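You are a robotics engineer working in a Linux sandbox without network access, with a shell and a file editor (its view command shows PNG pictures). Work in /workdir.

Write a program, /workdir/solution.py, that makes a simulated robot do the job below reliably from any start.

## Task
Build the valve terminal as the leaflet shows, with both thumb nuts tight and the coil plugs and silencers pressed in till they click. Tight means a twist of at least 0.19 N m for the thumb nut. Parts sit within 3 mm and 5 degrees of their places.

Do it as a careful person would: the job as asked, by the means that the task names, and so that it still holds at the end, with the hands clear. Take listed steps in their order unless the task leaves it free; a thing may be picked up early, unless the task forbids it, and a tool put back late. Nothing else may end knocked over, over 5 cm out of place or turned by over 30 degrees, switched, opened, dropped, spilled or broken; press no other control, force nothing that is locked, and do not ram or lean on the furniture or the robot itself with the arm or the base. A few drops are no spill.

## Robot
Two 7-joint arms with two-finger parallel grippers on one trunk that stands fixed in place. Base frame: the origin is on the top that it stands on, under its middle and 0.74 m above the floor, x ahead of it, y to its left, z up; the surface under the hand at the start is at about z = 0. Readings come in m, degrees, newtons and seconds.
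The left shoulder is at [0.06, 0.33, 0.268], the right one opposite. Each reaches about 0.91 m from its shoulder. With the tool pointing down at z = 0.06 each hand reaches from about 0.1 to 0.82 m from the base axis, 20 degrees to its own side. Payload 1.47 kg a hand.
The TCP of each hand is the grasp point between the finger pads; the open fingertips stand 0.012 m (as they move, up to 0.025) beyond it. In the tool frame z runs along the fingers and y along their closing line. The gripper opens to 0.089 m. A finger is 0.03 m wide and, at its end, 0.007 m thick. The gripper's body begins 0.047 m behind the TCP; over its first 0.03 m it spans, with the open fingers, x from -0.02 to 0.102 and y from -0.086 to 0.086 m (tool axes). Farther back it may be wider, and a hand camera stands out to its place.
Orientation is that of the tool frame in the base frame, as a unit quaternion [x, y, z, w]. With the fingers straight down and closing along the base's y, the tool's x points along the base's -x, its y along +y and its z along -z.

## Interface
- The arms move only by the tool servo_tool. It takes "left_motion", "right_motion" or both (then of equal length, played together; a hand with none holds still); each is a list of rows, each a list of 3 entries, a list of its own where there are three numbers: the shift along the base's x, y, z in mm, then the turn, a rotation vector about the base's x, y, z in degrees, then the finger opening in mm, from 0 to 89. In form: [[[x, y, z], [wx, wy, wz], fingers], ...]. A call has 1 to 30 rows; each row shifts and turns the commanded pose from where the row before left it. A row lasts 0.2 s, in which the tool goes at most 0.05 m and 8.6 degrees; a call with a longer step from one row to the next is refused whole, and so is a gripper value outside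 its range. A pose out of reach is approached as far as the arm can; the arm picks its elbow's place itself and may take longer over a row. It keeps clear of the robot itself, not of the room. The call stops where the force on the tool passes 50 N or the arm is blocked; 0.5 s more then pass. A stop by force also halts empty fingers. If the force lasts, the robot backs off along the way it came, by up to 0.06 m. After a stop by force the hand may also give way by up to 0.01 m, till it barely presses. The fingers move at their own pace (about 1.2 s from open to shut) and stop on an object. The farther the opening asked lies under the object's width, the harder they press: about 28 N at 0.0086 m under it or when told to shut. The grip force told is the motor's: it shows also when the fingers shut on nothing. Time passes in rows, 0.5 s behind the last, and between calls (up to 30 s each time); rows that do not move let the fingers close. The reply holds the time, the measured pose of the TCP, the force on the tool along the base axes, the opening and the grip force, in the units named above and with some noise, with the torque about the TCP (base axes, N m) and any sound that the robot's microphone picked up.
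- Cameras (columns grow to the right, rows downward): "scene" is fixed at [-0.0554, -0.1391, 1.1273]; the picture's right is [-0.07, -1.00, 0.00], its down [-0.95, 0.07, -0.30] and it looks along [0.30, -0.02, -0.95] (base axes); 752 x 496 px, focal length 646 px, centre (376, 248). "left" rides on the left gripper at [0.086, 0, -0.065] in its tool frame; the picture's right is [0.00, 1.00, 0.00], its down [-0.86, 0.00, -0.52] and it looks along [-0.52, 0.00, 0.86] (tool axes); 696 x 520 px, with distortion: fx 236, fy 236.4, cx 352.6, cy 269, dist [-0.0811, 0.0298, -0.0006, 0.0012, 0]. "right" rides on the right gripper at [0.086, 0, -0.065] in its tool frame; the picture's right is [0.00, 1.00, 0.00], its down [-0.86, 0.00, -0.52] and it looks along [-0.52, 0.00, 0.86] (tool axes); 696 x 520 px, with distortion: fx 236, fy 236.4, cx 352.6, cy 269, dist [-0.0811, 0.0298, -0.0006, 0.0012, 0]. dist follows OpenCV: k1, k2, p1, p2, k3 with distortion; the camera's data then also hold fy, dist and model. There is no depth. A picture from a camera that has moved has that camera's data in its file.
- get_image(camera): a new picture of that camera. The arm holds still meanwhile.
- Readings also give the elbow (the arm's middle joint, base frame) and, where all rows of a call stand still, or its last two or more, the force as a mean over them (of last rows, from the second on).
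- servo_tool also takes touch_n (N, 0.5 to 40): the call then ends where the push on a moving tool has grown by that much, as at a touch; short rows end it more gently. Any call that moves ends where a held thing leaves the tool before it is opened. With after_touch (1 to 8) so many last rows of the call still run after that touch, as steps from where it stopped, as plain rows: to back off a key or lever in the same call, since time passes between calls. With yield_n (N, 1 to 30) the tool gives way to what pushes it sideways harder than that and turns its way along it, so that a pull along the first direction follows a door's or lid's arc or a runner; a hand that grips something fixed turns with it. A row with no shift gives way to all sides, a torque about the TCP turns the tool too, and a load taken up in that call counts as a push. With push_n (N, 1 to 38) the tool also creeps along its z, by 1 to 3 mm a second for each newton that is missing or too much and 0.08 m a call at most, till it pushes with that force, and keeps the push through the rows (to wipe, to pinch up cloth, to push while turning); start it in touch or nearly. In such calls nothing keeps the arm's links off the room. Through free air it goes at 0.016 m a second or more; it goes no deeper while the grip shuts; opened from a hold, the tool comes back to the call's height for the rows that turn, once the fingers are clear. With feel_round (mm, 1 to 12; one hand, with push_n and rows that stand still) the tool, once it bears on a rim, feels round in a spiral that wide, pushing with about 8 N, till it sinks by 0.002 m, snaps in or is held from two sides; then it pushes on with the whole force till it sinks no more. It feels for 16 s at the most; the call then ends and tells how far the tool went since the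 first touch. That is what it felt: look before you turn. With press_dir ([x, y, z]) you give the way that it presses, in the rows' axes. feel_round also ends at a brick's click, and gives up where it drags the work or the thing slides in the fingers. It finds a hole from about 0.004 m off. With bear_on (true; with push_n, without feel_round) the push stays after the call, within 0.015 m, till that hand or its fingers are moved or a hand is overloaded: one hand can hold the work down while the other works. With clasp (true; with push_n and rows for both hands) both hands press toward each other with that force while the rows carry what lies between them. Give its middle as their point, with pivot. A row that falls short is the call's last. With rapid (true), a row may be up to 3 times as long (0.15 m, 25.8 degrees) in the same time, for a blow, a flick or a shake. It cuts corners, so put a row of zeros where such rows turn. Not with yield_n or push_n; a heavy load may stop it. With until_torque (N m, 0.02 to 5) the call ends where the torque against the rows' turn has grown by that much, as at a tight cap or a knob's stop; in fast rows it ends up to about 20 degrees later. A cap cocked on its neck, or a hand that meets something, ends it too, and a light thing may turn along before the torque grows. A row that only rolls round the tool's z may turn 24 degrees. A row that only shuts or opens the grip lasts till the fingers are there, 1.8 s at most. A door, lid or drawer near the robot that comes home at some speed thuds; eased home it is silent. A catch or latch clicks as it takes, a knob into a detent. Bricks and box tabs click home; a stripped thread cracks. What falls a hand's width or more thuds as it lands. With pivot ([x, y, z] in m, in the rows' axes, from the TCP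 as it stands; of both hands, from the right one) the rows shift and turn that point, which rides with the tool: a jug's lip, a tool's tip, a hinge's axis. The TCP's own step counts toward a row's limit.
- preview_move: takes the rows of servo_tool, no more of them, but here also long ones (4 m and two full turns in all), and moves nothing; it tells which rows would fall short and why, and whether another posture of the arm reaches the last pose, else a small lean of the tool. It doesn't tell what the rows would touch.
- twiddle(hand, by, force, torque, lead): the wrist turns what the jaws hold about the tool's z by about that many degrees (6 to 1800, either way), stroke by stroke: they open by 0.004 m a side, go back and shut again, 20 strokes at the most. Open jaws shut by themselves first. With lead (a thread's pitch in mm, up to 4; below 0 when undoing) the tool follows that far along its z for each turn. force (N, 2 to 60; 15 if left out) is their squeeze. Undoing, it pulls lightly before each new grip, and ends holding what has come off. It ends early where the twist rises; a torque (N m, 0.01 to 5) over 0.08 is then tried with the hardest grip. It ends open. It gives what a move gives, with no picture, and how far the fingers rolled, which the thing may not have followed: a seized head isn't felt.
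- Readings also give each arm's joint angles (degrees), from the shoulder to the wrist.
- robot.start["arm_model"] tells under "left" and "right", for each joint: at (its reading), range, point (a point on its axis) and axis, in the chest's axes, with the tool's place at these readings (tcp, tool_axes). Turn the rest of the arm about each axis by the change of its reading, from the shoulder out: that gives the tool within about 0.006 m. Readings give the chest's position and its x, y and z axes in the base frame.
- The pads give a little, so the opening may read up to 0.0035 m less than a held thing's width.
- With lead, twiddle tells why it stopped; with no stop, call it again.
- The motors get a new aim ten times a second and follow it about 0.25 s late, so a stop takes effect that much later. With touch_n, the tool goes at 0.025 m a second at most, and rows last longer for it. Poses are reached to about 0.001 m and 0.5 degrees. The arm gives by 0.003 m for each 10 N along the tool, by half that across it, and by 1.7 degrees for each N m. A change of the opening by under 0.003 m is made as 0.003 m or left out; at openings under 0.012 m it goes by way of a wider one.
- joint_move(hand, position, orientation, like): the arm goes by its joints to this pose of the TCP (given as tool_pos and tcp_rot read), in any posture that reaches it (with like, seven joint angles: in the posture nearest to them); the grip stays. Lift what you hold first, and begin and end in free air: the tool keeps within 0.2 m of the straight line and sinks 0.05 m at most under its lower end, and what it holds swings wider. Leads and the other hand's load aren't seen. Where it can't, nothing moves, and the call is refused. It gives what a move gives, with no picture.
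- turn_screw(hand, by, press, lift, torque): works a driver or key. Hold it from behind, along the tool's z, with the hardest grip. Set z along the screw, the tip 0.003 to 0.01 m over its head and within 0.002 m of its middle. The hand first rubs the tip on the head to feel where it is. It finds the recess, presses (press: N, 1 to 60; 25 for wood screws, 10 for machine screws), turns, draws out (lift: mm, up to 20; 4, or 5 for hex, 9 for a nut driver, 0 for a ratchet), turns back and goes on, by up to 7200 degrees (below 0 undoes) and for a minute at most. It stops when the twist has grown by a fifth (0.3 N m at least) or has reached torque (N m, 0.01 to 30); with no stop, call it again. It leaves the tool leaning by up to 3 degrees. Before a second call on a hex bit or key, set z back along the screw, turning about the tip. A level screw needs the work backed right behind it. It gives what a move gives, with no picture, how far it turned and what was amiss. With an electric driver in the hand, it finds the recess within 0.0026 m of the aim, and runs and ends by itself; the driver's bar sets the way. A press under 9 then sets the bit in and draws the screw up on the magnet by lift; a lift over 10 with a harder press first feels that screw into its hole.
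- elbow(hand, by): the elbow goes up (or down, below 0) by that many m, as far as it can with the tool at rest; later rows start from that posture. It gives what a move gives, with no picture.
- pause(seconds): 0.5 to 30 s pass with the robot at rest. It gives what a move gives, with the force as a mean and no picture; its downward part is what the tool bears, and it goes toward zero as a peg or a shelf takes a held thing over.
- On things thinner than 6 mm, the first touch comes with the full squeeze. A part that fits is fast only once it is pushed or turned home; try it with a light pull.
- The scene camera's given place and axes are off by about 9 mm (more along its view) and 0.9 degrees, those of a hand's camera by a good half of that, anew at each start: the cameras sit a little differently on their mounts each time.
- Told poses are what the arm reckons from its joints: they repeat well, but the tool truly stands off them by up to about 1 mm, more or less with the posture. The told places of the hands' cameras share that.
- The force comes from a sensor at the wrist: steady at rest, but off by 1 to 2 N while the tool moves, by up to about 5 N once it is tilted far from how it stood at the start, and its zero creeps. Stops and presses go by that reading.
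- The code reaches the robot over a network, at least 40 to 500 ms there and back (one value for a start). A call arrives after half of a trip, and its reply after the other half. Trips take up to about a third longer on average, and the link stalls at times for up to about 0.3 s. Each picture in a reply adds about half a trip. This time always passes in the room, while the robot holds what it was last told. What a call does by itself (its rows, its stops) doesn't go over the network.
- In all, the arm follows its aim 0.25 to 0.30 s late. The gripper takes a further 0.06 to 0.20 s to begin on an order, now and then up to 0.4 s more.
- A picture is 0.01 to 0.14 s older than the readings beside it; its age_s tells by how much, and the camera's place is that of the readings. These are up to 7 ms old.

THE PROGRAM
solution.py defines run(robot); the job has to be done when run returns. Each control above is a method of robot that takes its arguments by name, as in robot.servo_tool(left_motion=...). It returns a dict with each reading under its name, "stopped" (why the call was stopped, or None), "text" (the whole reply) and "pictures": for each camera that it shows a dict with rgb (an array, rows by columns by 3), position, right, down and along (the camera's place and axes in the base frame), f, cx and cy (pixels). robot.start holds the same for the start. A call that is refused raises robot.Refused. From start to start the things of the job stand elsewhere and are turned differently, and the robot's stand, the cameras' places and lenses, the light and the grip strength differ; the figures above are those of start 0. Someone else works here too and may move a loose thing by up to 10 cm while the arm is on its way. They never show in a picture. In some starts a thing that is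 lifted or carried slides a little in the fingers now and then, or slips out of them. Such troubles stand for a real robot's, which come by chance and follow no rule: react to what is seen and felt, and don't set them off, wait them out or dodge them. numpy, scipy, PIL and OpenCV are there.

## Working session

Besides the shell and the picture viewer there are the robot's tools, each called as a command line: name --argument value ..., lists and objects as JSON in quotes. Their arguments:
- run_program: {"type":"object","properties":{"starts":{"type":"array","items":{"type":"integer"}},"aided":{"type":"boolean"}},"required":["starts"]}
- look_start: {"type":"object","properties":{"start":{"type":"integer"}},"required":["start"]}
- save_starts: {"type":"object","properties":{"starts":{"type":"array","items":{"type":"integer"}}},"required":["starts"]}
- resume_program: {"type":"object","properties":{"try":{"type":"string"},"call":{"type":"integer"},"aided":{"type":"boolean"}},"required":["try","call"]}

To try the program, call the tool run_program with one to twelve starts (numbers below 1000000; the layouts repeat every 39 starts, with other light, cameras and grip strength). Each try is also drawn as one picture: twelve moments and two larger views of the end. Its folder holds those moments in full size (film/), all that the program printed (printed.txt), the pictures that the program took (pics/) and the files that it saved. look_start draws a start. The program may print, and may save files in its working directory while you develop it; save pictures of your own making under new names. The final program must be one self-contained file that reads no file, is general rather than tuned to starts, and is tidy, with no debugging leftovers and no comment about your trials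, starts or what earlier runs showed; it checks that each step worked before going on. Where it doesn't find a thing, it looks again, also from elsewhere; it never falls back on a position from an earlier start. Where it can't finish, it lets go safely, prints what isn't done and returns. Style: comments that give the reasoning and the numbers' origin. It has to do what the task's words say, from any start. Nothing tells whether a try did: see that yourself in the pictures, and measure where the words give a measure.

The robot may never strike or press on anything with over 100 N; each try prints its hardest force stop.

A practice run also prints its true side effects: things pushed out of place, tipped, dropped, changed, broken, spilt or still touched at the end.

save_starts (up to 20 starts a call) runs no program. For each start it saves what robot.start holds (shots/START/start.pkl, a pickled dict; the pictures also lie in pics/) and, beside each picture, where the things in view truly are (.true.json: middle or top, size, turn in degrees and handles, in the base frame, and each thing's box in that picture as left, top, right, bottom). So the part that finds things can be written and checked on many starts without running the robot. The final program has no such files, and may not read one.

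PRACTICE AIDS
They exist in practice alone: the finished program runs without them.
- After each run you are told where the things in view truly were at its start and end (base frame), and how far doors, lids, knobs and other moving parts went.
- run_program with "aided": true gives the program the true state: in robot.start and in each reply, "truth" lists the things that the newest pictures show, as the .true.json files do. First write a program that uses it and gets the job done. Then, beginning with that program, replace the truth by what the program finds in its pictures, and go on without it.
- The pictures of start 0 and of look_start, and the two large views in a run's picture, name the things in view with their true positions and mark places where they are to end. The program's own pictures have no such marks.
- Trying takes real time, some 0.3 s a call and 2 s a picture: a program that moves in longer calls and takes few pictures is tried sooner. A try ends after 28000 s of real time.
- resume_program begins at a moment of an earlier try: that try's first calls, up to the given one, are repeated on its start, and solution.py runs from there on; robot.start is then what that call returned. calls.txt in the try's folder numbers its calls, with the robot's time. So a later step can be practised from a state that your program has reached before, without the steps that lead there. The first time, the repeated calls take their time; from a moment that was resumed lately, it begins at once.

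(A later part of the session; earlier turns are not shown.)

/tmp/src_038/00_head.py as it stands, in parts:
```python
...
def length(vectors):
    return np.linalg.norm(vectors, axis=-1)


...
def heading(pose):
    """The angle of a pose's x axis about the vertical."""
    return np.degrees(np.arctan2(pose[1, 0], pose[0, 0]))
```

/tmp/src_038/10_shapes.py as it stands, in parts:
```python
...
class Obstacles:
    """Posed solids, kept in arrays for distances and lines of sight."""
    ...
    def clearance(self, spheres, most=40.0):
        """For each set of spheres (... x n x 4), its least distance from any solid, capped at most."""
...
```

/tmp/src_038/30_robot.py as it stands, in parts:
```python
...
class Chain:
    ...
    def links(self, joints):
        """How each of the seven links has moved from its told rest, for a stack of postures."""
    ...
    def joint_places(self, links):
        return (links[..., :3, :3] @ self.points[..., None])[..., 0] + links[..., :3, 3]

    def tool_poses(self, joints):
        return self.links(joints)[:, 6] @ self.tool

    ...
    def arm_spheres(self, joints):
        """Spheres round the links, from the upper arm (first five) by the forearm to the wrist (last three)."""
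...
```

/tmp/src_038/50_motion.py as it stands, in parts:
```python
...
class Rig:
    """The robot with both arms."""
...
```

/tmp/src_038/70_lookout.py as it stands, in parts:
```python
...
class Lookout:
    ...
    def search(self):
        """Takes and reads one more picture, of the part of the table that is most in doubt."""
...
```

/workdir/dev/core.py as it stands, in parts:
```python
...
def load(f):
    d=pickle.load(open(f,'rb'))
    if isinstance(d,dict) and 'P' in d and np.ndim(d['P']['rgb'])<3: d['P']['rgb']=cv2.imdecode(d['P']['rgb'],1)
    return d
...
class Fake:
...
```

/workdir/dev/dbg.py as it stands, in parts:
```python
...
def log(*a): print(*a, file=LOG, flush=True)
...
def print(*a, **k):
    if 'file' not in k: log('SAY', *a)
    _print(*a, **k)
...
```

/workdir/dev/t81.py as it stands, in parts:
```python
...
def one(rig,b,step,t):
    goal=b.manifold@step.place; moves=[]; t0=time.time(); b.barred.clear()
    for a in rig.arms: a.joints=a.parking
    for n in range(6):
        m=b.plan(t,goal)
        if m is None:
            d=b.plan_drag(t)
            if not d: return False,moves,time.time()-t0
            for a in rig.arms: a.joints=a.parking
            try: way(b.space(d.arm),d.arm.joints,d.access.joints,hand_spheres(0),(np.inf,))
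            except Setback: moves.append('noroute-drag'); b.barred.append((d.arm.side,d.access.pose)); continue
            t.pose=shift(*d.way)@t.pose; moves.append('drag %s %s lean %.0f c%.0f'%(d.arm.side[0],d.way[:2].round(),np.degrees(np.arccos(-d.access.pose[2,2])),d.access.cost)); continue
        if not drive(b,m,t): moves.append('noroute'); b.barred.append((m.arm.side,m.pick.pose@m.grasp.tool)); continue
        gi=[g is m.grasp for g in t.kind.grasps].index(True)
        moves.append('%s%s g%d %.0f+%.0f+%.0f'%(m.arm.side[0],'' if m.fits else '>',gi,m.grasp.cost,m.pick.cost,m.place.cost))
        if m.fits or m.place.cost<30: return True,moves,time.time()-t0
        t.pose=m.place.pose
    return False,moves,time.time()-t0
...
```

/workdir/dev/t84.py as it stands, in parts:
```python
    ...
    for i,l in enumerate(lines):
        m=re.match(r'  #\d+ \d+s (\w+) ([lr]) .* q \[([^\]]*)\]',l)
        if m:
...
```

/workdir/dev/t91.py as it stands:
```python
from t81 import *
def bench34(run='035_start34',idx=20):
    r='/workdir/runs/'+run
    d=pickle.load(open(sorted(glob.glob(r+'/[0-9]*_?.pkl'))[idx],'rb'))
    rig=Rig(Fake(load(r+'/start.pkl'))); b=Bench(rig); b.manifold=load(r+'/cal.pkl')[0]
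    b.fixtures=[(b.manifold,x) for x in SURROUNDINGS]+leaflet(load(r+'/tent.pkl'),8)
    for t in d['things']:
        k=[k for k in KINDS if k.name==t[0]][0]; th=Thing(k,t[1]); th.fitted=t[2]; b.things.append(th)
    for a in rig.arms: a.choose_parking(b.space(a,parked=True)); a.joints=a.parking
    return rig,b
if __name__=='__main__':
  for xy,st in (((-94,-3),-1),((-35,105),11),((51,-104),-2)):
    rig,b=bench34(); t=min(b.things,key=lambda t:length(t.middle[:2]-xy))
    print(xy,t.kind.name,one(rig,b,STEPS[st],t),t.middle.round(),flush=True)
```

```bash
cd /workdir; n=$(grep -n "DONE pressing in the left sil" runs/038_start415/log.txt | cut -d: -f1); tail -n +$n runs/038_start415/log.txt | head -48 | cut -c1-220
```

```text
DONE pressing in the left silencer 1874s
DRAG silencer [ 124. -248.    8.] left way [ 97. -26.   0.] tool z [-0.61 -0.35 -0.71] cost 15
  #879 1883s joint l  [355.3 151.6 148. ] F [ 0.4 -0.4 -0.8] w 0.0 T [ 0.05  0.06 -0.03] q [ 21 -16   2 147  20  53 -11] dR    dq 1.7
  #880 1884s joint l  [311.6 -51.  136.2] F [ 0.3 -1.  -1.2] w 0.0 T [ 0.1   0.08 -0.09] q [ 42   7   3 128  38  54 -23] dR    dq 1.7
  #881 1885s joint l  [ 160.3 -227.4   95.3] F [ 0.6 -1.4 -1. ] w 0.0 T [ 0.09  0.13 -0.17] q [ 66  28   0 109  58  55 -35] dR    dq 1.4
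  #882 PIC 147_l by look_again
   obs 15 things 0.3s  +silen(124,-248,8|-104,93 s1.3 t2.1)
  #883 1888s servo l {'touch_n': 8} [ 144.5 -244.5   66. ] F [ 0.6 -1.2 -1. ] w 0.0 T [ 0.08  0.12 -0.16] q [ 67  33   2 107  61  52 -36] dR    
  #884 1890s servo l {'touch_n': 8} [ 144.8 -243.8   45.8] F [ 0.6 -1.2 -1.2] w 0.0 T [ 0.08  0.14 -0.17] q [ 66  36   3 107  62  50 -38] dR    
  #885 1892s servo l {'touch_n': 3} [ 145.  -245.    37.8] F [ 0.7 -1.2 -0.3] w 0.0 T [ 0.08  0.12 -0.15] q [ 66  37   3 106  62  50 -39] dR  stopped in row 9 (left hand): the force on the tool changed by as much  
  #886 1893s servo l {'push_n': np.float64(3.8)} [ 144.9 -245.3   37.7] F [ 1.  -1.6  3.3] w 0.0 T [ 0.06  0.17 -0.17] q [ 66  37   3 106  62  50 -39] dR    
  #887 1894s servo l {'touch_n': 15, 'push_n': np.float64(3.8)} [ 154.4 -247.9   36.5] F [0.7 0.  3.9] w 0.0 T [ 0.07  0.2  -0.15] q [ 66  38   3 104  62  51 -39] dR    
  #888 1896s servo l {'touch_n': 15, 'push_n': np.float64(3.8)} [ 163.6 -249.6   31.8] F [ 0.7 -0.9 -1.2] w 0.0 T [ 0.05  0.15 -0.14] q [ 65  39   2 103  61  51 -39] dR    
  #889 1897s servo l {'touch_n': 15} [ 163.9 -249.6   57.3] F [ 0.6 -1.1 -1.1] w 0.0 T [ 0.07  0.13 -0.17] q [ 65  36   2 104  59  53 -36] dR    
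  #890 1900s servo l {'touch_n': 10} [ 186.1 -227.2   96.9] F [ 0.5 -1.1 -1.2] w 0.0 T [ 0.06  0.13 -0.15] q [ 62  30   1 107  56  57 -35] dR    
  #891 PIC 148_l by drag
   obs 15 things 0.3s -silen(143,-253,8|-104,93 s0.0 t2.1) +silen(121,-251,8|-114,93 s1.2 t2.0?)
   truth after []
AGAIN fitting the right silencer 1900s
INSPECTED silencer [ 120.91 -250.64    8.48]
AGAIN fitting the right silencer 1900s
DRAG silencer [ 121. -251.    8.] left way [ 91. -41.   0.] tool z [-0.68 -0.18 -0.71] cost 14
  #892 1907s joint l  [ 193.3 -251.6  130.1] F [ 0.3 -1.1 -1. ] w 0.0 T [ 0.1   0.1  -0.15] q [ 64  38  -2  87  47  74 -34] dR    dq 2.1
  #893 PIC 149_l by look_again
   obs 15 things 0.2s  +silen(122,-252,8|-116,93 s1.0 t2.1)
  #894 1911s servo l {'touch_n': 8} [ 142.9 -252.8   65.7] F [ 0.7 -1.1 -1.1] w 0.0 T [ 0.1   0.14 -0.16] q [ 66  40   1  94  50  64 -38] dR    
  #895 1913s servo l {'touch_n': 8} [ 143.3 -252.5   45.4] F [ 0.5 -1.2 -0.9] w 0.0 T [ 0.11  0.11 -0.16] q [ 66  43   2  94  50  63 -39] dR    
  #896 1915s servo l {'touch_n': 3} [ 143.3 -252.9   37.7] F [ 0.6 -1.1 -0.6] w 0.0 T [ 0.11  0.15 -0.17] q [ 66  44   2  93  51  62 -40] dR  stopped in row 9 (left hand): the force on the tool changed by as much  
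  #897 1916s servo l {'push_n': np.float64(4.1)} [ 143.8 -253.1   37.6] F [1.  0.  5.8] w 0.0 T [ 0.14  0.22 -0.16] q [ 66  44   2  93  51  62 -40] dR    
  #898 1918s servo l {'touch_n': 15, 'push_n': np.float64(4.1)} [ 152.3 -256.7   36.8] F [ 0.4 -0.2  3.2] w 0.0 T [ 0.14  0.2  -0.16] q [ 65  45   2  91  50  63 -40] dR    
  #899 1919s servo l {'touch_n': 15, 'push_n': np.float64(4.1)} [ 162.  -260.4   31.1] F [ 0.6 -1.  -1. ] w 0.0 T [ 0.09  0.13 -0.15] q [ 65  47   2  89  50  64 -40] dR    
  #900 1921s servo l {'touch_n': 15} [ 161.7 -259.9   56.1] F [ 0.6 -1.  -1.2] w 0.0 T [ 0.08  0.14 -0.15] q [ 64  44   2  90  49  66 -38] dR    
  #901 1923s servo l {'touch_n': 10} [ 194.  -260.3   97. ] F [ 0.6 -0.9 -1.4] w 0.0 T [ 0.05  0.17 -0.15] q [ 62  42   1  85  46  72 -35] dR    
  #902 PIC 150_l by drag
   obs 15 things 0.5s -silen(141,-260,8|-116,93 s0.0 t2.1) +silen(120,-251,8|-124,93 s1.1 t2.1?)
   truth after []
AGAIN fitting the right silencer 1923s
INSPECTED silencer [ 119.7  -250.96    8.48]
AGAIN fitting the right silencer 1923s
DRAG silencer [ 120. -251.    8.] left way [ 83. -56.   0.] tool z [-0.68 -0.18 -0.71] cost 15
  #903 1932s joint l  [ 196.  -253.   135.6] F [ 0.7 -1.1 -1.1] w 0.0 T [ 0.09  0.15 -0.16] q [ 61  38   1  86  45  74 -33] dR    dq 0.9
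  #904 PIC 151_l by look_again
   obs 15 things 0.4s  +silen(120,-251,8|-123,93 s1.0 t2.1)
  #905 1936s servo l {'touch_n': 8} [ 139.6 -252.3   65.2] F [ 0.7 -1.  -1.1] w 0.0 T [ 0.08  0.14 -0.16] q [ 64  40   4  95  49  63 -37] dR    
  #906 1938s servo l {'touch_n': 8} [ 139.9 -253.3   45.6] F [ 0.6 -1.1 -1.2] w 0.0 T [ 0.08  0.15 -0.16] q [ 64  43   5  94  49  62 -38] dR    
  #907 1940s servo l {'touch_n': 3} [ 139.8 -253.6   37.8] F [ 0.5 -0.9 -0.4] w 0.0 T [ 0.09  0.13 -0.15] q [ 64  44   5  94  49  61 -39] dR  stopped in row 8 (left hand): the force on the tool changed by as much  
  #908 1941s servo l {'push_n': np.float64(3.8)} [ 140.2 -254.    37.7] F [ 1.  -0.4  4.3] w 0.0 T [ 0.13  0.2  -0.18] q [ 64  44   5  94  49  61 -39] dR    
  #909 1943s servo l {'touch_n': 15, 'push_n': np.float64(3.8)} [ 148.3 -258.8   37.5] F [1.  0.  3.2] w 0.0 T [ 0.12  0.22 -0.16] q [ 64  45   5  91  48  62 -38] dR    
```

```bash
cd /workdir; grep -hE "^(PICK|DRAG) silencer" runs/035_start64/log.txt; grep -A14 -E "^PICK silencer \[ 12" runs/035_start64/log.txt | cut -c1-200 | head -30; cat > dev/t98.py <<'E'
from core import *
import re
rig=Rig(Fake(load('/workdir/runs/038_start415/start.pkl')))
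for f in sorted(glob.glob('/workdir/runs/0[23]*_start*/log.txt')):
    L=open(f).read().split('\n')
    for i,l in enumerate(L):
        if l.startswith('DRAG'):
            blk=list(itertools.takewhile(lambda x:not x.startswith(('AGAIN','SAY','DONE')),L[i+1:i+60]))
            pu=[x for x in blk if 'push_n' in x]
            if not pu: continue
            q=np.array([float(v) for v in re.search(r' q \[([^\]]*)\]',pu[0]).group(1).split()]); a=rig.arms[' r ' in pu[0][:24]]
            T=a.chain.tool_poses(q[None])[0]; pos=[np.array([float(v) for v in re.search(r'\} \[([^\]]*)\]',x).group(1).split()]) for x in pu]
            after=[x for x in blk if 'obs' in x][-1]; tr=[x for x in blk if 'truth after' in x]
            print(f.split('/')[3],l[5:l.index(' tool')][:60],'lean %.0f'%np.degrees(np.arccos(-T[2,2])),'X' if abs(T[2,1])>0.2 else 'Y','hand %.0f'%length(pos[-1]-pos[0]),re.findall(r'\+\w+ ?\([^|]*',after)[-2:],tr and tr[0][15:70])
E
cd dev; export OMP_NUM_THREADS=1; python t98.py
```

```text
PICK silencer [ 123. -247.    8.] right STAGE to [ 300. -149.   10.] cost 19 48 6 real 2286
PICK silencer [ 245. -342.    8.] left STAGE to [ 308. -130.   10.] cost 19 2 2 real 2315
PICK silencer [ 283. -129.    8.] left fits cost 3 6 14 real 2368
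DRAG silencer [ 122. -247.    8.] left way [39. 58.  0.] tool z [-0.61 -0.35 -0.71] cost 15
PICK silencer [ 125. -239.    8.] right STAGE to [ 280. -157.   10.] cost 20 66 26 real 2520
DRAG silencer [ 125. -239.    8.] left way [39. 58.  0.] tool z [-0.61 -0.35 -0.71] cost 15
PICK silencer [ 127. -232.    8.] right STAGE to [ 308. -130.   10.] cost 20 69 8 real 2614
DRAG silencer [ 127. -232.    8.] left way [14. 69.  0.] tool z [-0.61 -0.35 -0.71] cost 15
PICK silencer [ 127. -224.    8.] left STAGE to [ 253. -130.   10.] cost 20 14 2 real 2716
PICK silencer [ 276. -130.    8.] left fits cost 3 6 1 real 2779
PICK silencer [ 123. -247.    8.] right STAGE to [ 300. -149.   10.] cost 19 48 6 real 2286
  #706 1540s joint l  [409.1 256.6 215.8] F [ 0.9  0.2 -0.5] w 0.0 T [-0.05  0.14  0.  ] q [ 11 -21   0 139   0  62 -36] dR    dq 0.4
  #707 1542s joint l  [402.  445.9 278.1] F [ 1.   0.5 -0.4] w 0.0 T [-0.08  0.14  0.  ] q [-18 -22   0 131   0  72 -24] dR    dq 0.9
  #708 1543s joint l  [291.5 599.9 341.7] F [ 1.1  0.3 -0.6] w 0.0 T [-0.06  0.16 -0.01] q [-48 -24  -1 121   0  83 -11] dR    dq 1.9
  #709 1545s joint l  [118.5 661.8 403.8] F [ 1.1  0.5 -0.4] w 0.0 T [-0.07  0.16 -0.01] q [-77 -25  -2 112  -1  93   1] dR    dq 3.0
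  #710 1546s servo r  [ 118.4 -662.9  404. ] F [ 0.1  0.4 -0.9] w 34.3 T [-0.06  0.04  0.  ] q [-77 -25  -2 112  -1  93   1] dR    
  #711 1548s joint r  [ 304.6 -533.9  372.5] F [ 0.2  0.6 -1. ] w 34.3 T [-0.08  0.04  0.  ] q [-39 -30  -1 121   0  89 -37] dR    dq 0.7
  #712 1550s joint r  [ 358.9 -329.8  338.2] F [ 0.1  0.3 -0.8] w 34.3 T [-0.04  0.02  0.  ] q [  1 -35  -1 130   0  85 -73] dR    dq 0.9
  #713 1551s joint r  [ 330.  -305.2  251.2] F [ 0.1  0.5 -0.8] w 34.3 T [-0.05  0.07  0.03] q [ 29 -32 -28 138   0  84 -99] dR    dq 0.5
  #714 1553s joint r  [ 266.4 -267.4  163.9] F [ 0.5  0.8 -0.8] w 34.3 T [-0.06  0.15  0.1 ] q [  58  -28  -56  147    0   82 -125] dR    dq 1.2
  #715 1554s joint r  [ 168.5 -248.1  103.2] F [ 0.4  1.1 -0.7] w 34.3 T [-0.08  0.16  0.15] q [  88  -27  -85  155   -2   81 -148] dR    dq 0.8
  #716 PIC 120_r by look_again
   obs 15 things 0.2s  +silen(124,-248,8|-103,93 s1.1 t2.3)
  #717 1555s servo r  [ 169.4 -249.   103.4] F [ 0.4  0.7 -0.7] w 34.3 T [-0.06  0.15  0.11] q [  88  -27  -85  155   -2   81 -148] dR    
  #718 1558s servo r {'touch_n': 8} [ 140.8 -248.8   67.5] F [ 0.3  0.9 -0.5] w 34.3 T [-0.07  0.12  0.14] q [  94  -26  -94  161   -4   72 -150] dR   {'right hand out of reach, approached as far as t
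--
PICK silencer [ 125. -239.    8.] right STAGE to [ 280. -157.   10.] cost 20 66 26 real 2520
  #815 1731s servo r  [ 181.2 -207.   146.4] F [ 0.1  0.4 -0.6] w 35.2 T [-0.05  0.01  0.  ] q [ 11 -78  34 174  34  83 -16] dR    
  #816 1733s joint r  [ 169.8 -209.3  137. ] F [ 0.1  0.6 -0.6] w 35.2 T [-0.08  0.07  0.04] q [ 10 -50  17 169  26  80   1] dR    dq 0.9
  #817 1734s joint r  [ 169.8 -240.   106.4] F [ 0.2  0.6 -0.6] w 35.2 T [-0.07  0.11  0.08] q [  8 -22   1 164  19  78  17] dR    dq 0.4
  #818 PIC 134_r by look_again
   obs 15 things 0.4s  
  #819 1736s servo r  [ 169.6 -239.9  106.4] F [ 0.2  0.7 -0.7] w 35.2 T [-0.06  0.12  0.09] q [  8 -22   1 164  19  78  17] dR    
  #820 1738s servo r {'touch_n': 8} [ 133.3 -240.6   62.1] F [ 0.4  0.8 -0.4] w 35.2 T [-0.08  0.1   0.09] q [ 10 -20   2 172  22  68  14] dR   {'right hand out of reach, approached as far as the arm 
  #821 1739s servo r {'touch_n': 8} [ 133.5 -240.7   62.2] F [ 0.3  0.8 -0.4] w 35.2 T [-0.09  0.1   0.1 ] q [ 10 -20   2 172  22  68  14] dR   {'right hand out of reach, approached as far as the arm 
SAY fitting the right silencer: the hand did not get through (out of reach)
  #822 1741s servo r {'touch_n': 15} [ 133.7 -240.8   86.4] F [ 0.2  0.4 -1. ] w 35.2 T [-0.03  0.15  0.04] q [  9 -27   2 172  21  75  16] dR    
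  #823 1742s servo r {'touch_n': 10} [ 145.6 -240.7  101.4] F [ 0.1  0.5 -0.7] w 35.2 T [-0.05  0.12  0.06] q [  8 -27   1 169  20  78  17] dR    
  #824 PIC 135_r by recover
   obs 15 things 0.3s  +silen(126,-239,8|-109,93 s1.6 t2.0?)
024_start12 clamp bar [ 90. 138.   5.] axis [-0.89 -0.45 -0.  ] right wa lean 45 X hand 321 [] [('mp bar', array([-6. , 42.8, -0. ]), -156.0, 0)]
024_start12 silencer [243. 138.   8.] axis [-0.04 -1.   -0.05] left way  lean 44 X hand 322 ['+thumb(321,-137,9', '+coil (251,-85,9'] [('lencer', array([-7. ,  0. , -0.5]), 178.0, 93)]
024_start12 silencer [124. -64.   8.] axis [-0.59 -0.8  -0.05] left way  lean 45 X hand 166 [] [('lencer', array([ -9.8, -17.3,  -0.5]), -60.0, 93)]
024_start12 thumb nut [ 320. -136.    9.] axis [-0.45 -0.89  0.  ] left  lean 45 X hand 0 [] [('mb nut', array([ -8.2, -16.8,   0.4]), 175.0, 0), ('
024_start18 clamp bar [210. 150.   5.] axis [ 0.02 -1.    0.  ] right wa lean 25 X hand 172 ['+coil (357,113,9'] [('mp bar', array([-39.2, -54.6,  -0.1]), -88.0, 0)]
024_start18 silencer [ 357. -188.    8.] axis [ 0.38 -0.92 -0.05] right  lean 44 X hand 268 ['+coil (72,-67,9'] [('lencer', array([-15.2, -10.8,  -0.5]), -157.0, 93), 
024_start18 silencer [ 303. -106.    8.] axis [-0.87 -0.5  -0.05] right  lean 45 X hand 164 ['+coil (113,-125,9'] [('lencer', array([-18.3,  -4.4,  -0.5]), 136.0, 93)]
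024_start18 coil plug [358. 113.   9.] axis [-0.01  1.    0.  ] right wa lean 25 X hand 328 [] [('l plug', array([ 19.4, -29.9,   0.1]), 88.0, 90)]
024_start18 coil plug [ 72. -67.   9.] axis [-0.84 -0.54  0.  ] left way lean 45 X hand 0 [] [('l plug', array([ 39.5, -58.3,   0.2]), -149.0, 90)]
024_start3 clamp bar [240. 143.   5.] axis [-0.02 -1.    0.  ] right wa lean 25 X hand 301 ['+coil (215,-260,9'] [('mp bar', array([-19.3,  28.3,  -0.1]), -91.0, 0), ('
024_start3 silencer [163. 147.   8.] axis [-0.99  0.09 -0.05] right way lean 46 X hand 48 ['+thumb(227,-26,9'] [(' valve', array([-69.8,  25. ,  21.5]), -2.0, 0), ('m
024_start3 coil plug [ 99. -57.   9.] axis [ 0.45  0.89 -0.  ] left way lean 46 X hand 48 [] [('mb nut', array([ 5.3, 56.4,  0.2]), 83.0, 0), ('l pl
024_start3 coil plug [ 215. -260.    9.] axis [0.59 0.81 0.  ] left way lean 45 X hand 239 [] [('l plug', array([ 36.6, -56.8,   0.1]), 52.0, 90), ('
024_start3 thumb nut [227. -26.   9.] axis [0.39 0.92 0.  ] left way [- lean 25 X hand 0 [] [('mb nut', array([-36.9, -56.7,   0.4]), -75.0, 0)]
024_start4 clamp bar [210.  49.   5.] axis [ 0.02 -1.   -0.  ] right wa lean 25 X hand 284 ['+coil (170,-245,9'] [(' valve', array([-58.3,  -4.9,  25. ]), 78.0, 0), ('m
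024_start4 silencer [240.  -1.   8.] axis [-0.04 -1.   -0.05] right way lean 25 X hand 351 ['+coil (281,-297,9'] [('mp bar', array([-33. ,  32.8,  -3.5]), -89.0, 0), ('
024_start4 silencer [ 185. -178.    8.] axis [-0.34  0.94 -0.05] left w lean 45 X hand 93 ['+thumb(237,-120,9', '+thumb(127,-141,9'] [('mb nut', array([51.1, 57.9,  0.5]), -18.0, 0), ('mb 
024_start4 coil plug [ 170. -245.    9.] axis [-0.49 -0.87 -0.  ] left  lean 46 X hand 60 [] [('lencer', array([73.3, 32.9, -0.9]), -162.0, 93), ('l
024_start4 coil plug [ 282. -297.    9.] axis [0.98 0.21 0.  ] left way lean 45 X hand 194 [] [('l plug', array([-19.6, -33.8,   0.1]), 12.0, 90)]
024_start4 thumb nut [ 235. -119.    9.] axis [-0.41 -0.91 -0.  ] left  lean 25 X hand 0 [] [('mb nut', array([-29.9, -22.7,   0.4]), -18.0, 0)]
028_start42 clamp bar [239. 141.   5.] right way [-22.  33.   0.] lean 0 Y hand 40 ['+clamp(218,174,5'] [('mp bar', array([-21.7,  35.3,  -0. ]), -91.0, 0), ('
028_start43 silencer [238.  -2.   8.] right way [ -4. -20.   0.] lean 1 Y hand 18 [] [('mp bar', array([-27.9,  51.6,  -3.5]), -89.0, 0), ('
028_start43 silencer [235. -19.   8.] right way [  4. -20.   0.] lean 0 Y hand 19 [] [('mp bar', array([-24.7,  68.8,  -3.5]), -89.0, 0), ('
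028_start43 silencer [242. -33.   8.] right way [ -8. -39.   0.] lean 0 Y hand 39 ['+silen(184,-178,8', '+silen(235,-71,8'] [('lencer', array([ -8.2, -37. ,  -0.5]), -17.0, 93)]
028_start51 silencer [243. 138.   8.] right way [-58. -39.   0.] lean 0 Y hand 33 [] [('lencer', array([  0.7, -10.1,  -0.5]), -169.0, 93)]
028_start51 silencer [244. 129.   8.] right way [-69.  14.   0.] lean 0 Y hand 20 ['+silen(234,128,8'] [(' block', array([56.4,  5.4, 36.5]), -90.0, 0), ('len
028_start51 silencer [234. 127.   8.] right way [-69.  14.   0.] lean 0 Y hand 32 [] [(' block', array([66.4,  7. , 36.5]), -90.0, 0), ('len
028_start52 silencer [359.  76.   8.] right way [ 58. -39.   0.] lean 1 Y hand 32 ['+silen(362,66,8'] [(' valve', array([-58.8,  -5.6,  51.5]), -90.0, 0), ('
028_start52 silencer [362.  66.   8.] right way [39.  8.  0.] lean 0 Y hand 41 ['+silen(381,64,8'] [(' block', array([-62.1, -32.1,  36.5]), 91.0, 0), ('l
028_start52 silencer [381.  65.   8.] right way [39. -8.  0.] lean 0 Y hand 32 [] [('lencer', array([ 4.8, -4.7, -0.5]), 5.0, 93)]
028_start57 coil plug [357. 114.   9.] right way [ 69. -14.   0.] lean 0 Y hand 71 ['+coil (427,102,9'] [('l plug', array([ 70.5, -11.8,   0.1]), 89.0, 90)]
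028_start93 blue valve [353. 317.  21.] right way [-69.  14.   0.] lean 1 Y hand 31 [] [(' valve', array([-22.3,   4.8,  -4.2]), 132.0, 91), (
028_start93 silencer [ 349. -171.    8.] right way [-39. -58.   0.] lean 1 Y hand 33 ['+silen(345,-183,8'] [('lencer', array([ -4.7, -12. ,  -0.5]), -145.0, 93)]
030_start120 clamp bar [239. 142.   5.] right way [-22.  33.   0.] lean 0 Y hand 1 ['+clamp(239,141,5'] [('mp bar', array([ 0.2,  0.2, -0.1]), -91.0, 0), ('len
030_start120 clamp bar [239. 141.   5.] right way [-22.  33.   0.] lean 0 Y hand 40 ['+white(92,170,30', '+clamp(218,175,5'] [('mp bar', array([-21.1,  33.5,  -0.1]), -91.0, 0), ('
030_start122 thumb nut [  97. -252.    9.] left way [14. 69.  0.] lean 45 X hand 23 ['+thumb(98,-248,11'] [('mb nut', array([-0.1,  3.7,  1.4]), 33.0, 38)]
030_start122 thumb nut [  98. -248.   11.] left way [39. 58.  0.] lean 45 X hand 11 ['+thumb(92,-256,9'] [('mb nut', array([-4.5, -8.1, -2. ]), 37.0, 0)]
030_start122 thumb nut [  92. -256.    9.] left way [14. 69.  0.] lean 46 X hand 25 ['+thumb(93,-253,11'] [('mb nut', array([0.6, 2.2, 1.4]), 34.0, 38)]
030_start122 thumb nut [  93. -253.   11.] right way [14. 69.  0.] lean 45 X hand 21 ['+thumb(89,-259,9'] [('mb nut', array([-4.2, -5.9, -2. ]), 40.0, 0)]
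030_start122 thumb nut [  89. -259.    9.] right way [14. 69.  0.] lean 45 X hand 10 ['+thumb(90,-260,9'] [('mb nut', array([ 2.1, -0.7,  0.4]), 39.0, 0)]
030_start134 coil plug [ 161. -373.    9.] left way [ 69. -14.   0.] lean 45 X hand 69 ['+coil (229,-388,9'] [('l plug', array([ 67.9, -14.6,   0.1]), -113.0, 90)]
032_start21 coil plug [  80. -193.    9.] left way [58. 39.  0.] lean 25 X hand 69 ['+coil (135,-156,9'] [('l plug', array([54.1, 35.7,  0.2]), -53.0, 90)]
032_start26 silencer [ 478. -176.    8.] right way [-14. -69.   0.] lean 0 Y hand 32 [] [('lencer', array([-8.9, -5.4, -0.5]), -124.0, 93)]
032_start27 thumb nut [ 77. -46.   9.] left way [-14. -69.   0.] lean 1 Y hand 20 ['+thumb(160,-187,9', '+thumb(73,-54,11'] [('mb nut', array([-2. , -6.4,  1.4]), -33.0, 38), ('l 
032_start27 thumb nut [ 74. -52.  11.] left way [ 14. -69.   0.] lean 1 Y hand 72 ['+thumb(161,-187,9', '+thumb(70,-112,12'] [('mb nut', array([ -4.3, -59.6,   2. ]), 0.0, 90), ('l
032_start27 thumb nut [  71. -112.   12.] left way [ 22. -33.   0.] lean 1 Y hand 41 ['+thumb(79,-139,9'] [('mb nut', array([  9.3, -26. ,  -3.3]), 34.0, 180), (
032_start27 thumb nut [  80. -138.    9.] left way [-11. -17.   0.] lean 25 X hand 19 ['+thumb(73,-151,9'] []
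032_start27 thumb nut [ 161. -187.    9.] left way [17. 11.  0.] lean 25 X hand 18 ['+thumb(176,-177,9'] []
035_start29 coil plug [  91. -223.    9.] left way [14. 69.  0.] lean 45 X hand 70 ['+coil (105,-155,9'] []
035_start32 clamp bar [226. 223.   5.] right way [-33. -22.   0.] lean 1 Y hand 37 ['+clamp(195,204,5'] []
035_start34 coil plug [-35. 106.   9.] left way [-14.  69.   0.] lean 0 Y hand 42 ['+coil (-42,144,9'] []
035_start34 coil plug [-42. 144.   9.] right way [-22.  33.   0.] lean 25 Y hand 39 ['+coil (-65,177,9'] []
035_start36 clamp bar [  94. -253.    5.] left way [-39.  58.   0.] lean 45 X hand 69 ['+clamp(54,-197,5'] []
035_start37 clamp bar [235. 159.   5.] right way [-39.  58.   0.] lean 1 Y hand 70 ['+clamp(197,219,5'] []
035_start38 clamp bar [224. 115.   5.] right way [-11.  17.   0.] lean 0 Y hand 21 ['+clamp(213,134,5'] []
035_start64 silencer [ 122. -247.    8.] left way [39. 58.  0.] lean 45 X hand 21 ['+silen(124,-238,8'] []
035_start64 silencer [ 125. -239.    8.] left way [39. 58.  0.] lean 45 X hand 21 ['+silen(127,-232,8'] []
035_start64 silencer [ 127. -232.    8.] left way [14. 69.  0.] lean 45 X hand 22 ['+silen(125,-224,8'] []
037_start151 silencer [-93.  -3.   8.] left way [-7. 70.  0.] lean 60 Y hand 70 [] [('lencer', array([-9.1, 68.4, -0.5]), -32.0, 93)]
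037_start151 silencer [-102.   65.    8.] left way [19. 67.  0.] lean 44 X hand 12 ['+silen(-83,121,8'] [('lencer', array([18.5, 55.7, -0.5]), -34.0, 93), ('l 
038_start392 coil plug [175. 202.   9.] right way [-46. -53.   0.] lean 25 X hand 67 ['+coil (134,151,9'] []
038_start393 clamp bar [238. 143.   5.] right way [-20.   0.   0.] lean 1 Y hand 19 ['+clamp(219,141,5'] []
038_start394 silencer [240.   0.   8.] right way [ -3. -70.   0.] lean 25 Y hand 48 ['+thumb(128,-141,9', '+silen(233,-45,8'] []
038_start394 silencer [233. -45.   8.] left way [  1. -20.   0.] lean 1 Y hand 10 ['+silen(234,-57,8'] []
038_start394 blue valve [382.  65.  11.] left way [ 9. 18.  0.] lean 1 Y hand 20 ['+blue (391,83,11'] []
038_start394 blue valve [391.  83.  11.] left way [  5. 100.   0.] lean 0 Y hand 98 ['+blue (395,181,11'] []
038_start415 white valve [160. 315.  30.] left way [49. 87.  0.] lean 60 X hand 100 ['+white(205,399,30'] []
038_start415 silencer [ 124. -248.    8.] left way [ 97. -26.   0.] lean 45 X hand 20 ['+silen(121,-251,8'] []
038_start415 silencer [ 121. -251.    8.] left way [ 91. -41.   0.] lean 45 X hand 21 ['+silen(120,-251,8'] []
038_start415 silencer [ 120. -251.    8.] left way [ 83. -56.   0.] lean 45 X hand 20 ['+silen(119,-252,8'] []
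038_start415 silencer [ 119. -252.    8.] left way [ 80. -60.   0.] lean 46 X hand 32 [] []
038_start415 silencer [ 116. -250.    8.] left way [ 81. -59.   0.] lean 45 X hand 20 [] []
038_start424 coil plug [97. 44.  9.] right way [22. 98.  0.] lean 24 Y hand 80 ['+coil (108,94,9'] []
038_start424 silencer [-94.  -3.   8.] left way [27. 96.  0.] lean 60 Y hand 100 [] []
038_start424 silencer [-67.  93.   8.] left way [26. 65.  0.] lean 1 Y hand 22 ['+silen(-68,91,8'] []
038_start424 silencer [-68.  91.   8.] left way [24. 66.  0.] lean 1 Y hand 21 ['+silen(-69,89,8'] []
038_start424 silencer [-69.  89.   8.] left way [23. 66.  0.] lean 0 Y hand 21 ['+silen(-69,89,8'] []
038_start424 silencer [-69.  88.   8.] left way [24. 66.  0.] lean 0 Y hand 21 ['+silen(-76,87,8'] []
038_start424 silencer [-76.  88.   8.] left way [27. 96.  0.] lean 45 X hand 99 ['+silen(-50,184,9'] []
```

```bash
cd /workdir; grep -nE "leant" runs/030_start122/log.txt runs/035_start34/log.txt | cut -c1-260; cat > dev/t99.py <<'E'
from t91 import *
import re
for run in ('030_start122','035_start34','038_start424'):
    rig,b=bench34(run,-1); print(run,'tent',load('/workdir/runs/'+run+'/tent.pkl')[:3,3].round(),heading(load('/workdir/runs/'+run+'/tent.pkl')))
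    for l in open('/workdir/runs/'+run+'/log.txt'):
        if 'leant' in l:
            q=np.array([float(v) for v in re.search(r' q \[([^\]]*)\]',l).group(1).split()]); a=rig.arms[1]
            S=a.chain.arm_spheres(q[None])[0]
            print(q,[ (i,np.array([Obstacles([f]).clearance(s[None],200) for s in S]).round()) for i,f in enumerate(b.fixtures) if Obstacles([f]).clearance(S,200)<60])
            print(S.round())
            print(a.chain.joint_places(a.chain.links(q[None]))[0].round())
            break
E
cd dev; export OMP_NUM_THREADS=1; python t99.py; sed -n 44,56p ../src/20_parts.py
```

```text
runs/030_start122/log.txt:597:  #420 1062s servo r {'touch_n': 8} [  98.6 -239.2  105.5] F [-1.8  0.2  0.4] w 44.4 T [-0.02 -0.23  0.15] q [ 152 -110  -72  164  -50  132   63] dR  stopped in row 1 (right hand): the arm was blocked (forearm on somethi {'the rig
runs/035_start34/log.txt:584:  #412 996s servo r {'touch_n': 5} [306.4  -6.4  35.7] F [-0.3 -0.1  0. ] w 17.8 T [ 0.02 -0.05  0.03] q [  19   68   49   74  -25  114 -151] dR   {'the right forearm leant on something, up to 19 N': ''} 
runs/035_start34/log.txt:585:  #413 997s servo r {'touch_n': 3} [307.3  -5.5  28.8] F [-0.5 -0.2  0. ] w 17.8 T [ 0.03 -0.06  0.04] q [  19   69   48   74  -26  113 -151] dR   {'the right forearm leant on something, up to 29 N': ''} 
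runs/035_start34/log.txt:586:  #414 998s servo r  [306.4  -5.3  28.9] F [-0.4 -0.3  0.2] w 37.4 T [ 0.05 -0.05  0.03] q [  19   69   49   74  -25  113 -151] dR   {'the right forearm leant on something, up to 30 N': ''} 
runs/035_start34/log.txt:587:  #415 1000s servo r {'touch_n': 15} [303.3  -7.   48.8] F [-0.3 -0.2 -0.2] w 37.4 T [ 0.01 -0.02  0.02] q [  18   67   50   75  -24  115 -151] dR   {'the right forearm leant on something, up to 29 N': ''} 
030_start122 tent [ 580. -222.    0.] -82.8669207996843
[ 152. -110.  -72.  164.  -50.  132.   63.] []
[[ 169. -388.  223.   62.]
 [ 230. -420.  198.   62.]
 [ 303. -459.  168.   65.]
 [ 331. -418.  183.   85.]
 [ 290. -351.  221.   75.]
 [ 249. -283.  260.   65.]
 [ 208. -216.  299.   65.]
 [ 167. -149.  337.   72.]]
[[  60. -330.  268.]
 [  60. -330.  268.]
 [ 303. -459.  168.]
 [ 331. -418.  183.]
 [ 167. -149.  337.]
 [ 167. -149.  337.]
 [ 100. -164.  235.]]
035_start34 tent [554.  31.   0.] -129.77298350303218
[  19.   68.   49.   74.  -25.  114. -151.] [(0, array([123,  93,  54,  64, 101, 138, 165, 185])), (4, array([200, 183, 120,  72,  40,  47,  48,  42])), (5, array([200, 200, 174, 121,  70,  56,  73,  86]))]
[[ 175. -290.  317.   62.]
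 [ 240. -268.  345.   62.]
 [ 317. -241.  378.   65.]
 [ 316. -200.  346.   85.]
 [ 352. -126.  315.   75.]
 [ 388.  -52.  284.   65.]
 [ 424.   22.  253.   65.]
 [ 460.   95.  222.   72.]]
[[  60. -330.  268.]
 [  60. -330.  268.]
 [ 317. -241.  378.]
 [ 316. -200.  346.]
 [ 460.   95.  222.]
 [ 460.   95.  222.]
 [ 400.   86.  115.]]
038_start424 tent [556.  33.   0.] -129.41931526467707
[  19.   68.   49.   74.  -25.  114. -151.] [(0, array([123,  94,  55,  65, 101, 138, 165, 185])), (4, array([200, 187, 123,  75,  42,  48,  49,  43])), (5, array([200, 200, 177, 124,  73,  58,  74,  86]))]
[[ 176. -290.  317.   62.]
 [ 240. -268.  345.   62.]
 [ 317. -242.  378.   65.]
 [ 316. -200.  346.   85.]
 [ 352. -126.  315.   75.]
 [ 388.  -52.  284.   65.]
 [ 424.   22.  253.   65.]
 [ 460.   95.  222.   72.]]
[[  60. -330.  268.]
 [  60. -330.  268.]
 [ 317. -242.  378.]
 [ 316. -200.  346.]
 [ 460.   95.  222.]
 [ 460.   95.  222.]
 [ 400.   86.  115.]]
HOLDER = Shape("silencer holder", [box((-45, 45), (-16, 16), (0, 18), "dark", 0.5)], spacing=1.5)
SKYLINE = box((-83, 83), (-27, 27), (0, 109))  # the room on the manifold that the valves with their plugs come to take


def leaflet(pose, grown=0.0):
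    """The leaflet as posed solids: its floor, the sheet that leans back from the floor's front, and the prop behind that."""
    floor = box((-210 - grown, 210 + grown), (-99.5, 99.5), (0, 1))
    sheet = box((-210 - grown, 210 + grown), (-grown, 4 + 2 * grown), (0, 304 + grown))
    prop = box((-150 - grown, 150 + grown), (45, 96 + grown), (0, 255 + grown))
    return [(pose, floor), (pose @ shift(y=-99.5) @ turn(-30 * X), sheet), (pose, prop)]


# The work place round the manifold: the table's top, the wall behind it, and the side tables with what stands on them.
```

```bash
cd /workdir/dev; cat > t100.py <<'E'
from core import *
def bulges(ch,J):
    links=ch.links(J); P=ch.joint_places(links); A=(links[...,:3,:3]@ch.axes[...,None])[...,0]
    return P[0],A[0]
ims=[]
for s in eval(sys.argv[1]):
    st=load(f'/workdir/shots/{s}/start.pkl'); rig=Rig(Fake(st)); C=st['pictures']['scene']
    im=np.ascontiguousarray(np.asarray(C['rgb'],np.uint8)[:,:,::-1]); R=np.array([C['right'],C['down'],C['along']]); o=1000*np.array(C['position'])
    def px(p): v=R@(p-o); return (int(C['cx']+C['f']*v[0]/v[2]),int(C['cy']+C['f']*v[1]/v[2])),v[2]
    for a in rig.arms:
        P,A=bulges(a.chain,a.joints[None])
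        if s==0: print(a.side,a.joints,'\n',P.round(),'\n',A.round(2))
        for x in a.chain.arm_spheres(a.joints[None])[0]:
            c,z=px(x[:3])
            if z>50: cv2.circle(im,c,int(C['f']*x[3]/z),(0,200,0),1)
        if hasattr(a.chain,'bulges'):
          for x in a.chain.bulges(a.joints[None])[0]:
            c,z=px(x[:3])
            if z>50: cv2.circle(im,c,int(C['f']*x[3]/z),(255,0,255),1)
        for k,col in ((1,(255,0,0)),(3,(0,0,255)),(4,(0,255,255)),(5,(255,255,0))):
            cv2.arrowedLine(im,px(P[k])[0],px(P[k]+100*A[k])[0],col,1)
    ims.append(im)
cv2.imwrite('/workdir/v/arm.png',np.vstack([np.hstack(ims[i:i+2]) for i in range(0,len(ims),2)]))
E
export OMP_NUM_THREADS=1; python t100.py "[0,34,1,22]"
```

```text
left [  49.6   -3.4    5.9   95.5    0.3   87.9 -124.5] 
 [[ 60. 330. 268.]
 [ 60. 330. 268.]
 [ 49. 343. 560.]
 [ 78. 300. 564.]
 [274.  16. 628.]
 [274.  16. 628.]
 [317. -47. 531.]] 
 [[ 0.    0.   -1.  ]
 [ 0.76  0.65  0.  ]
 [ 0.04 -0.05 -1.  ]
 [ 0.82  0.57  0.01]
 [-0.57  0.82  0.04]
 [ 0.82  0.57  0.  ]
 [-0.   -0.    1.  ]]
right [-87.3 -14.9  -1.3 111.7  -0.4  83.2  91.5] 
 [[  60. -330.  268.]
 [  60. -330.  268.]
 [  56. -255.  551.]
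 [  58. -305.  565.]
 [  66. -655.  601.]
 [  66. -655.  601.]
 [  68. -731.  504.]] 
 [[ 0.    0.    1.  ]
 [ 1.    0.05 -0.  ]
 [-0.01  0.26  0.97]
 [ 1.    0.03  0.01]
 [ 0.03 -0.99 -0.12]
 [ 1.    0.03 -0.  ]
 [-0.    0.   -1.  ]]
```

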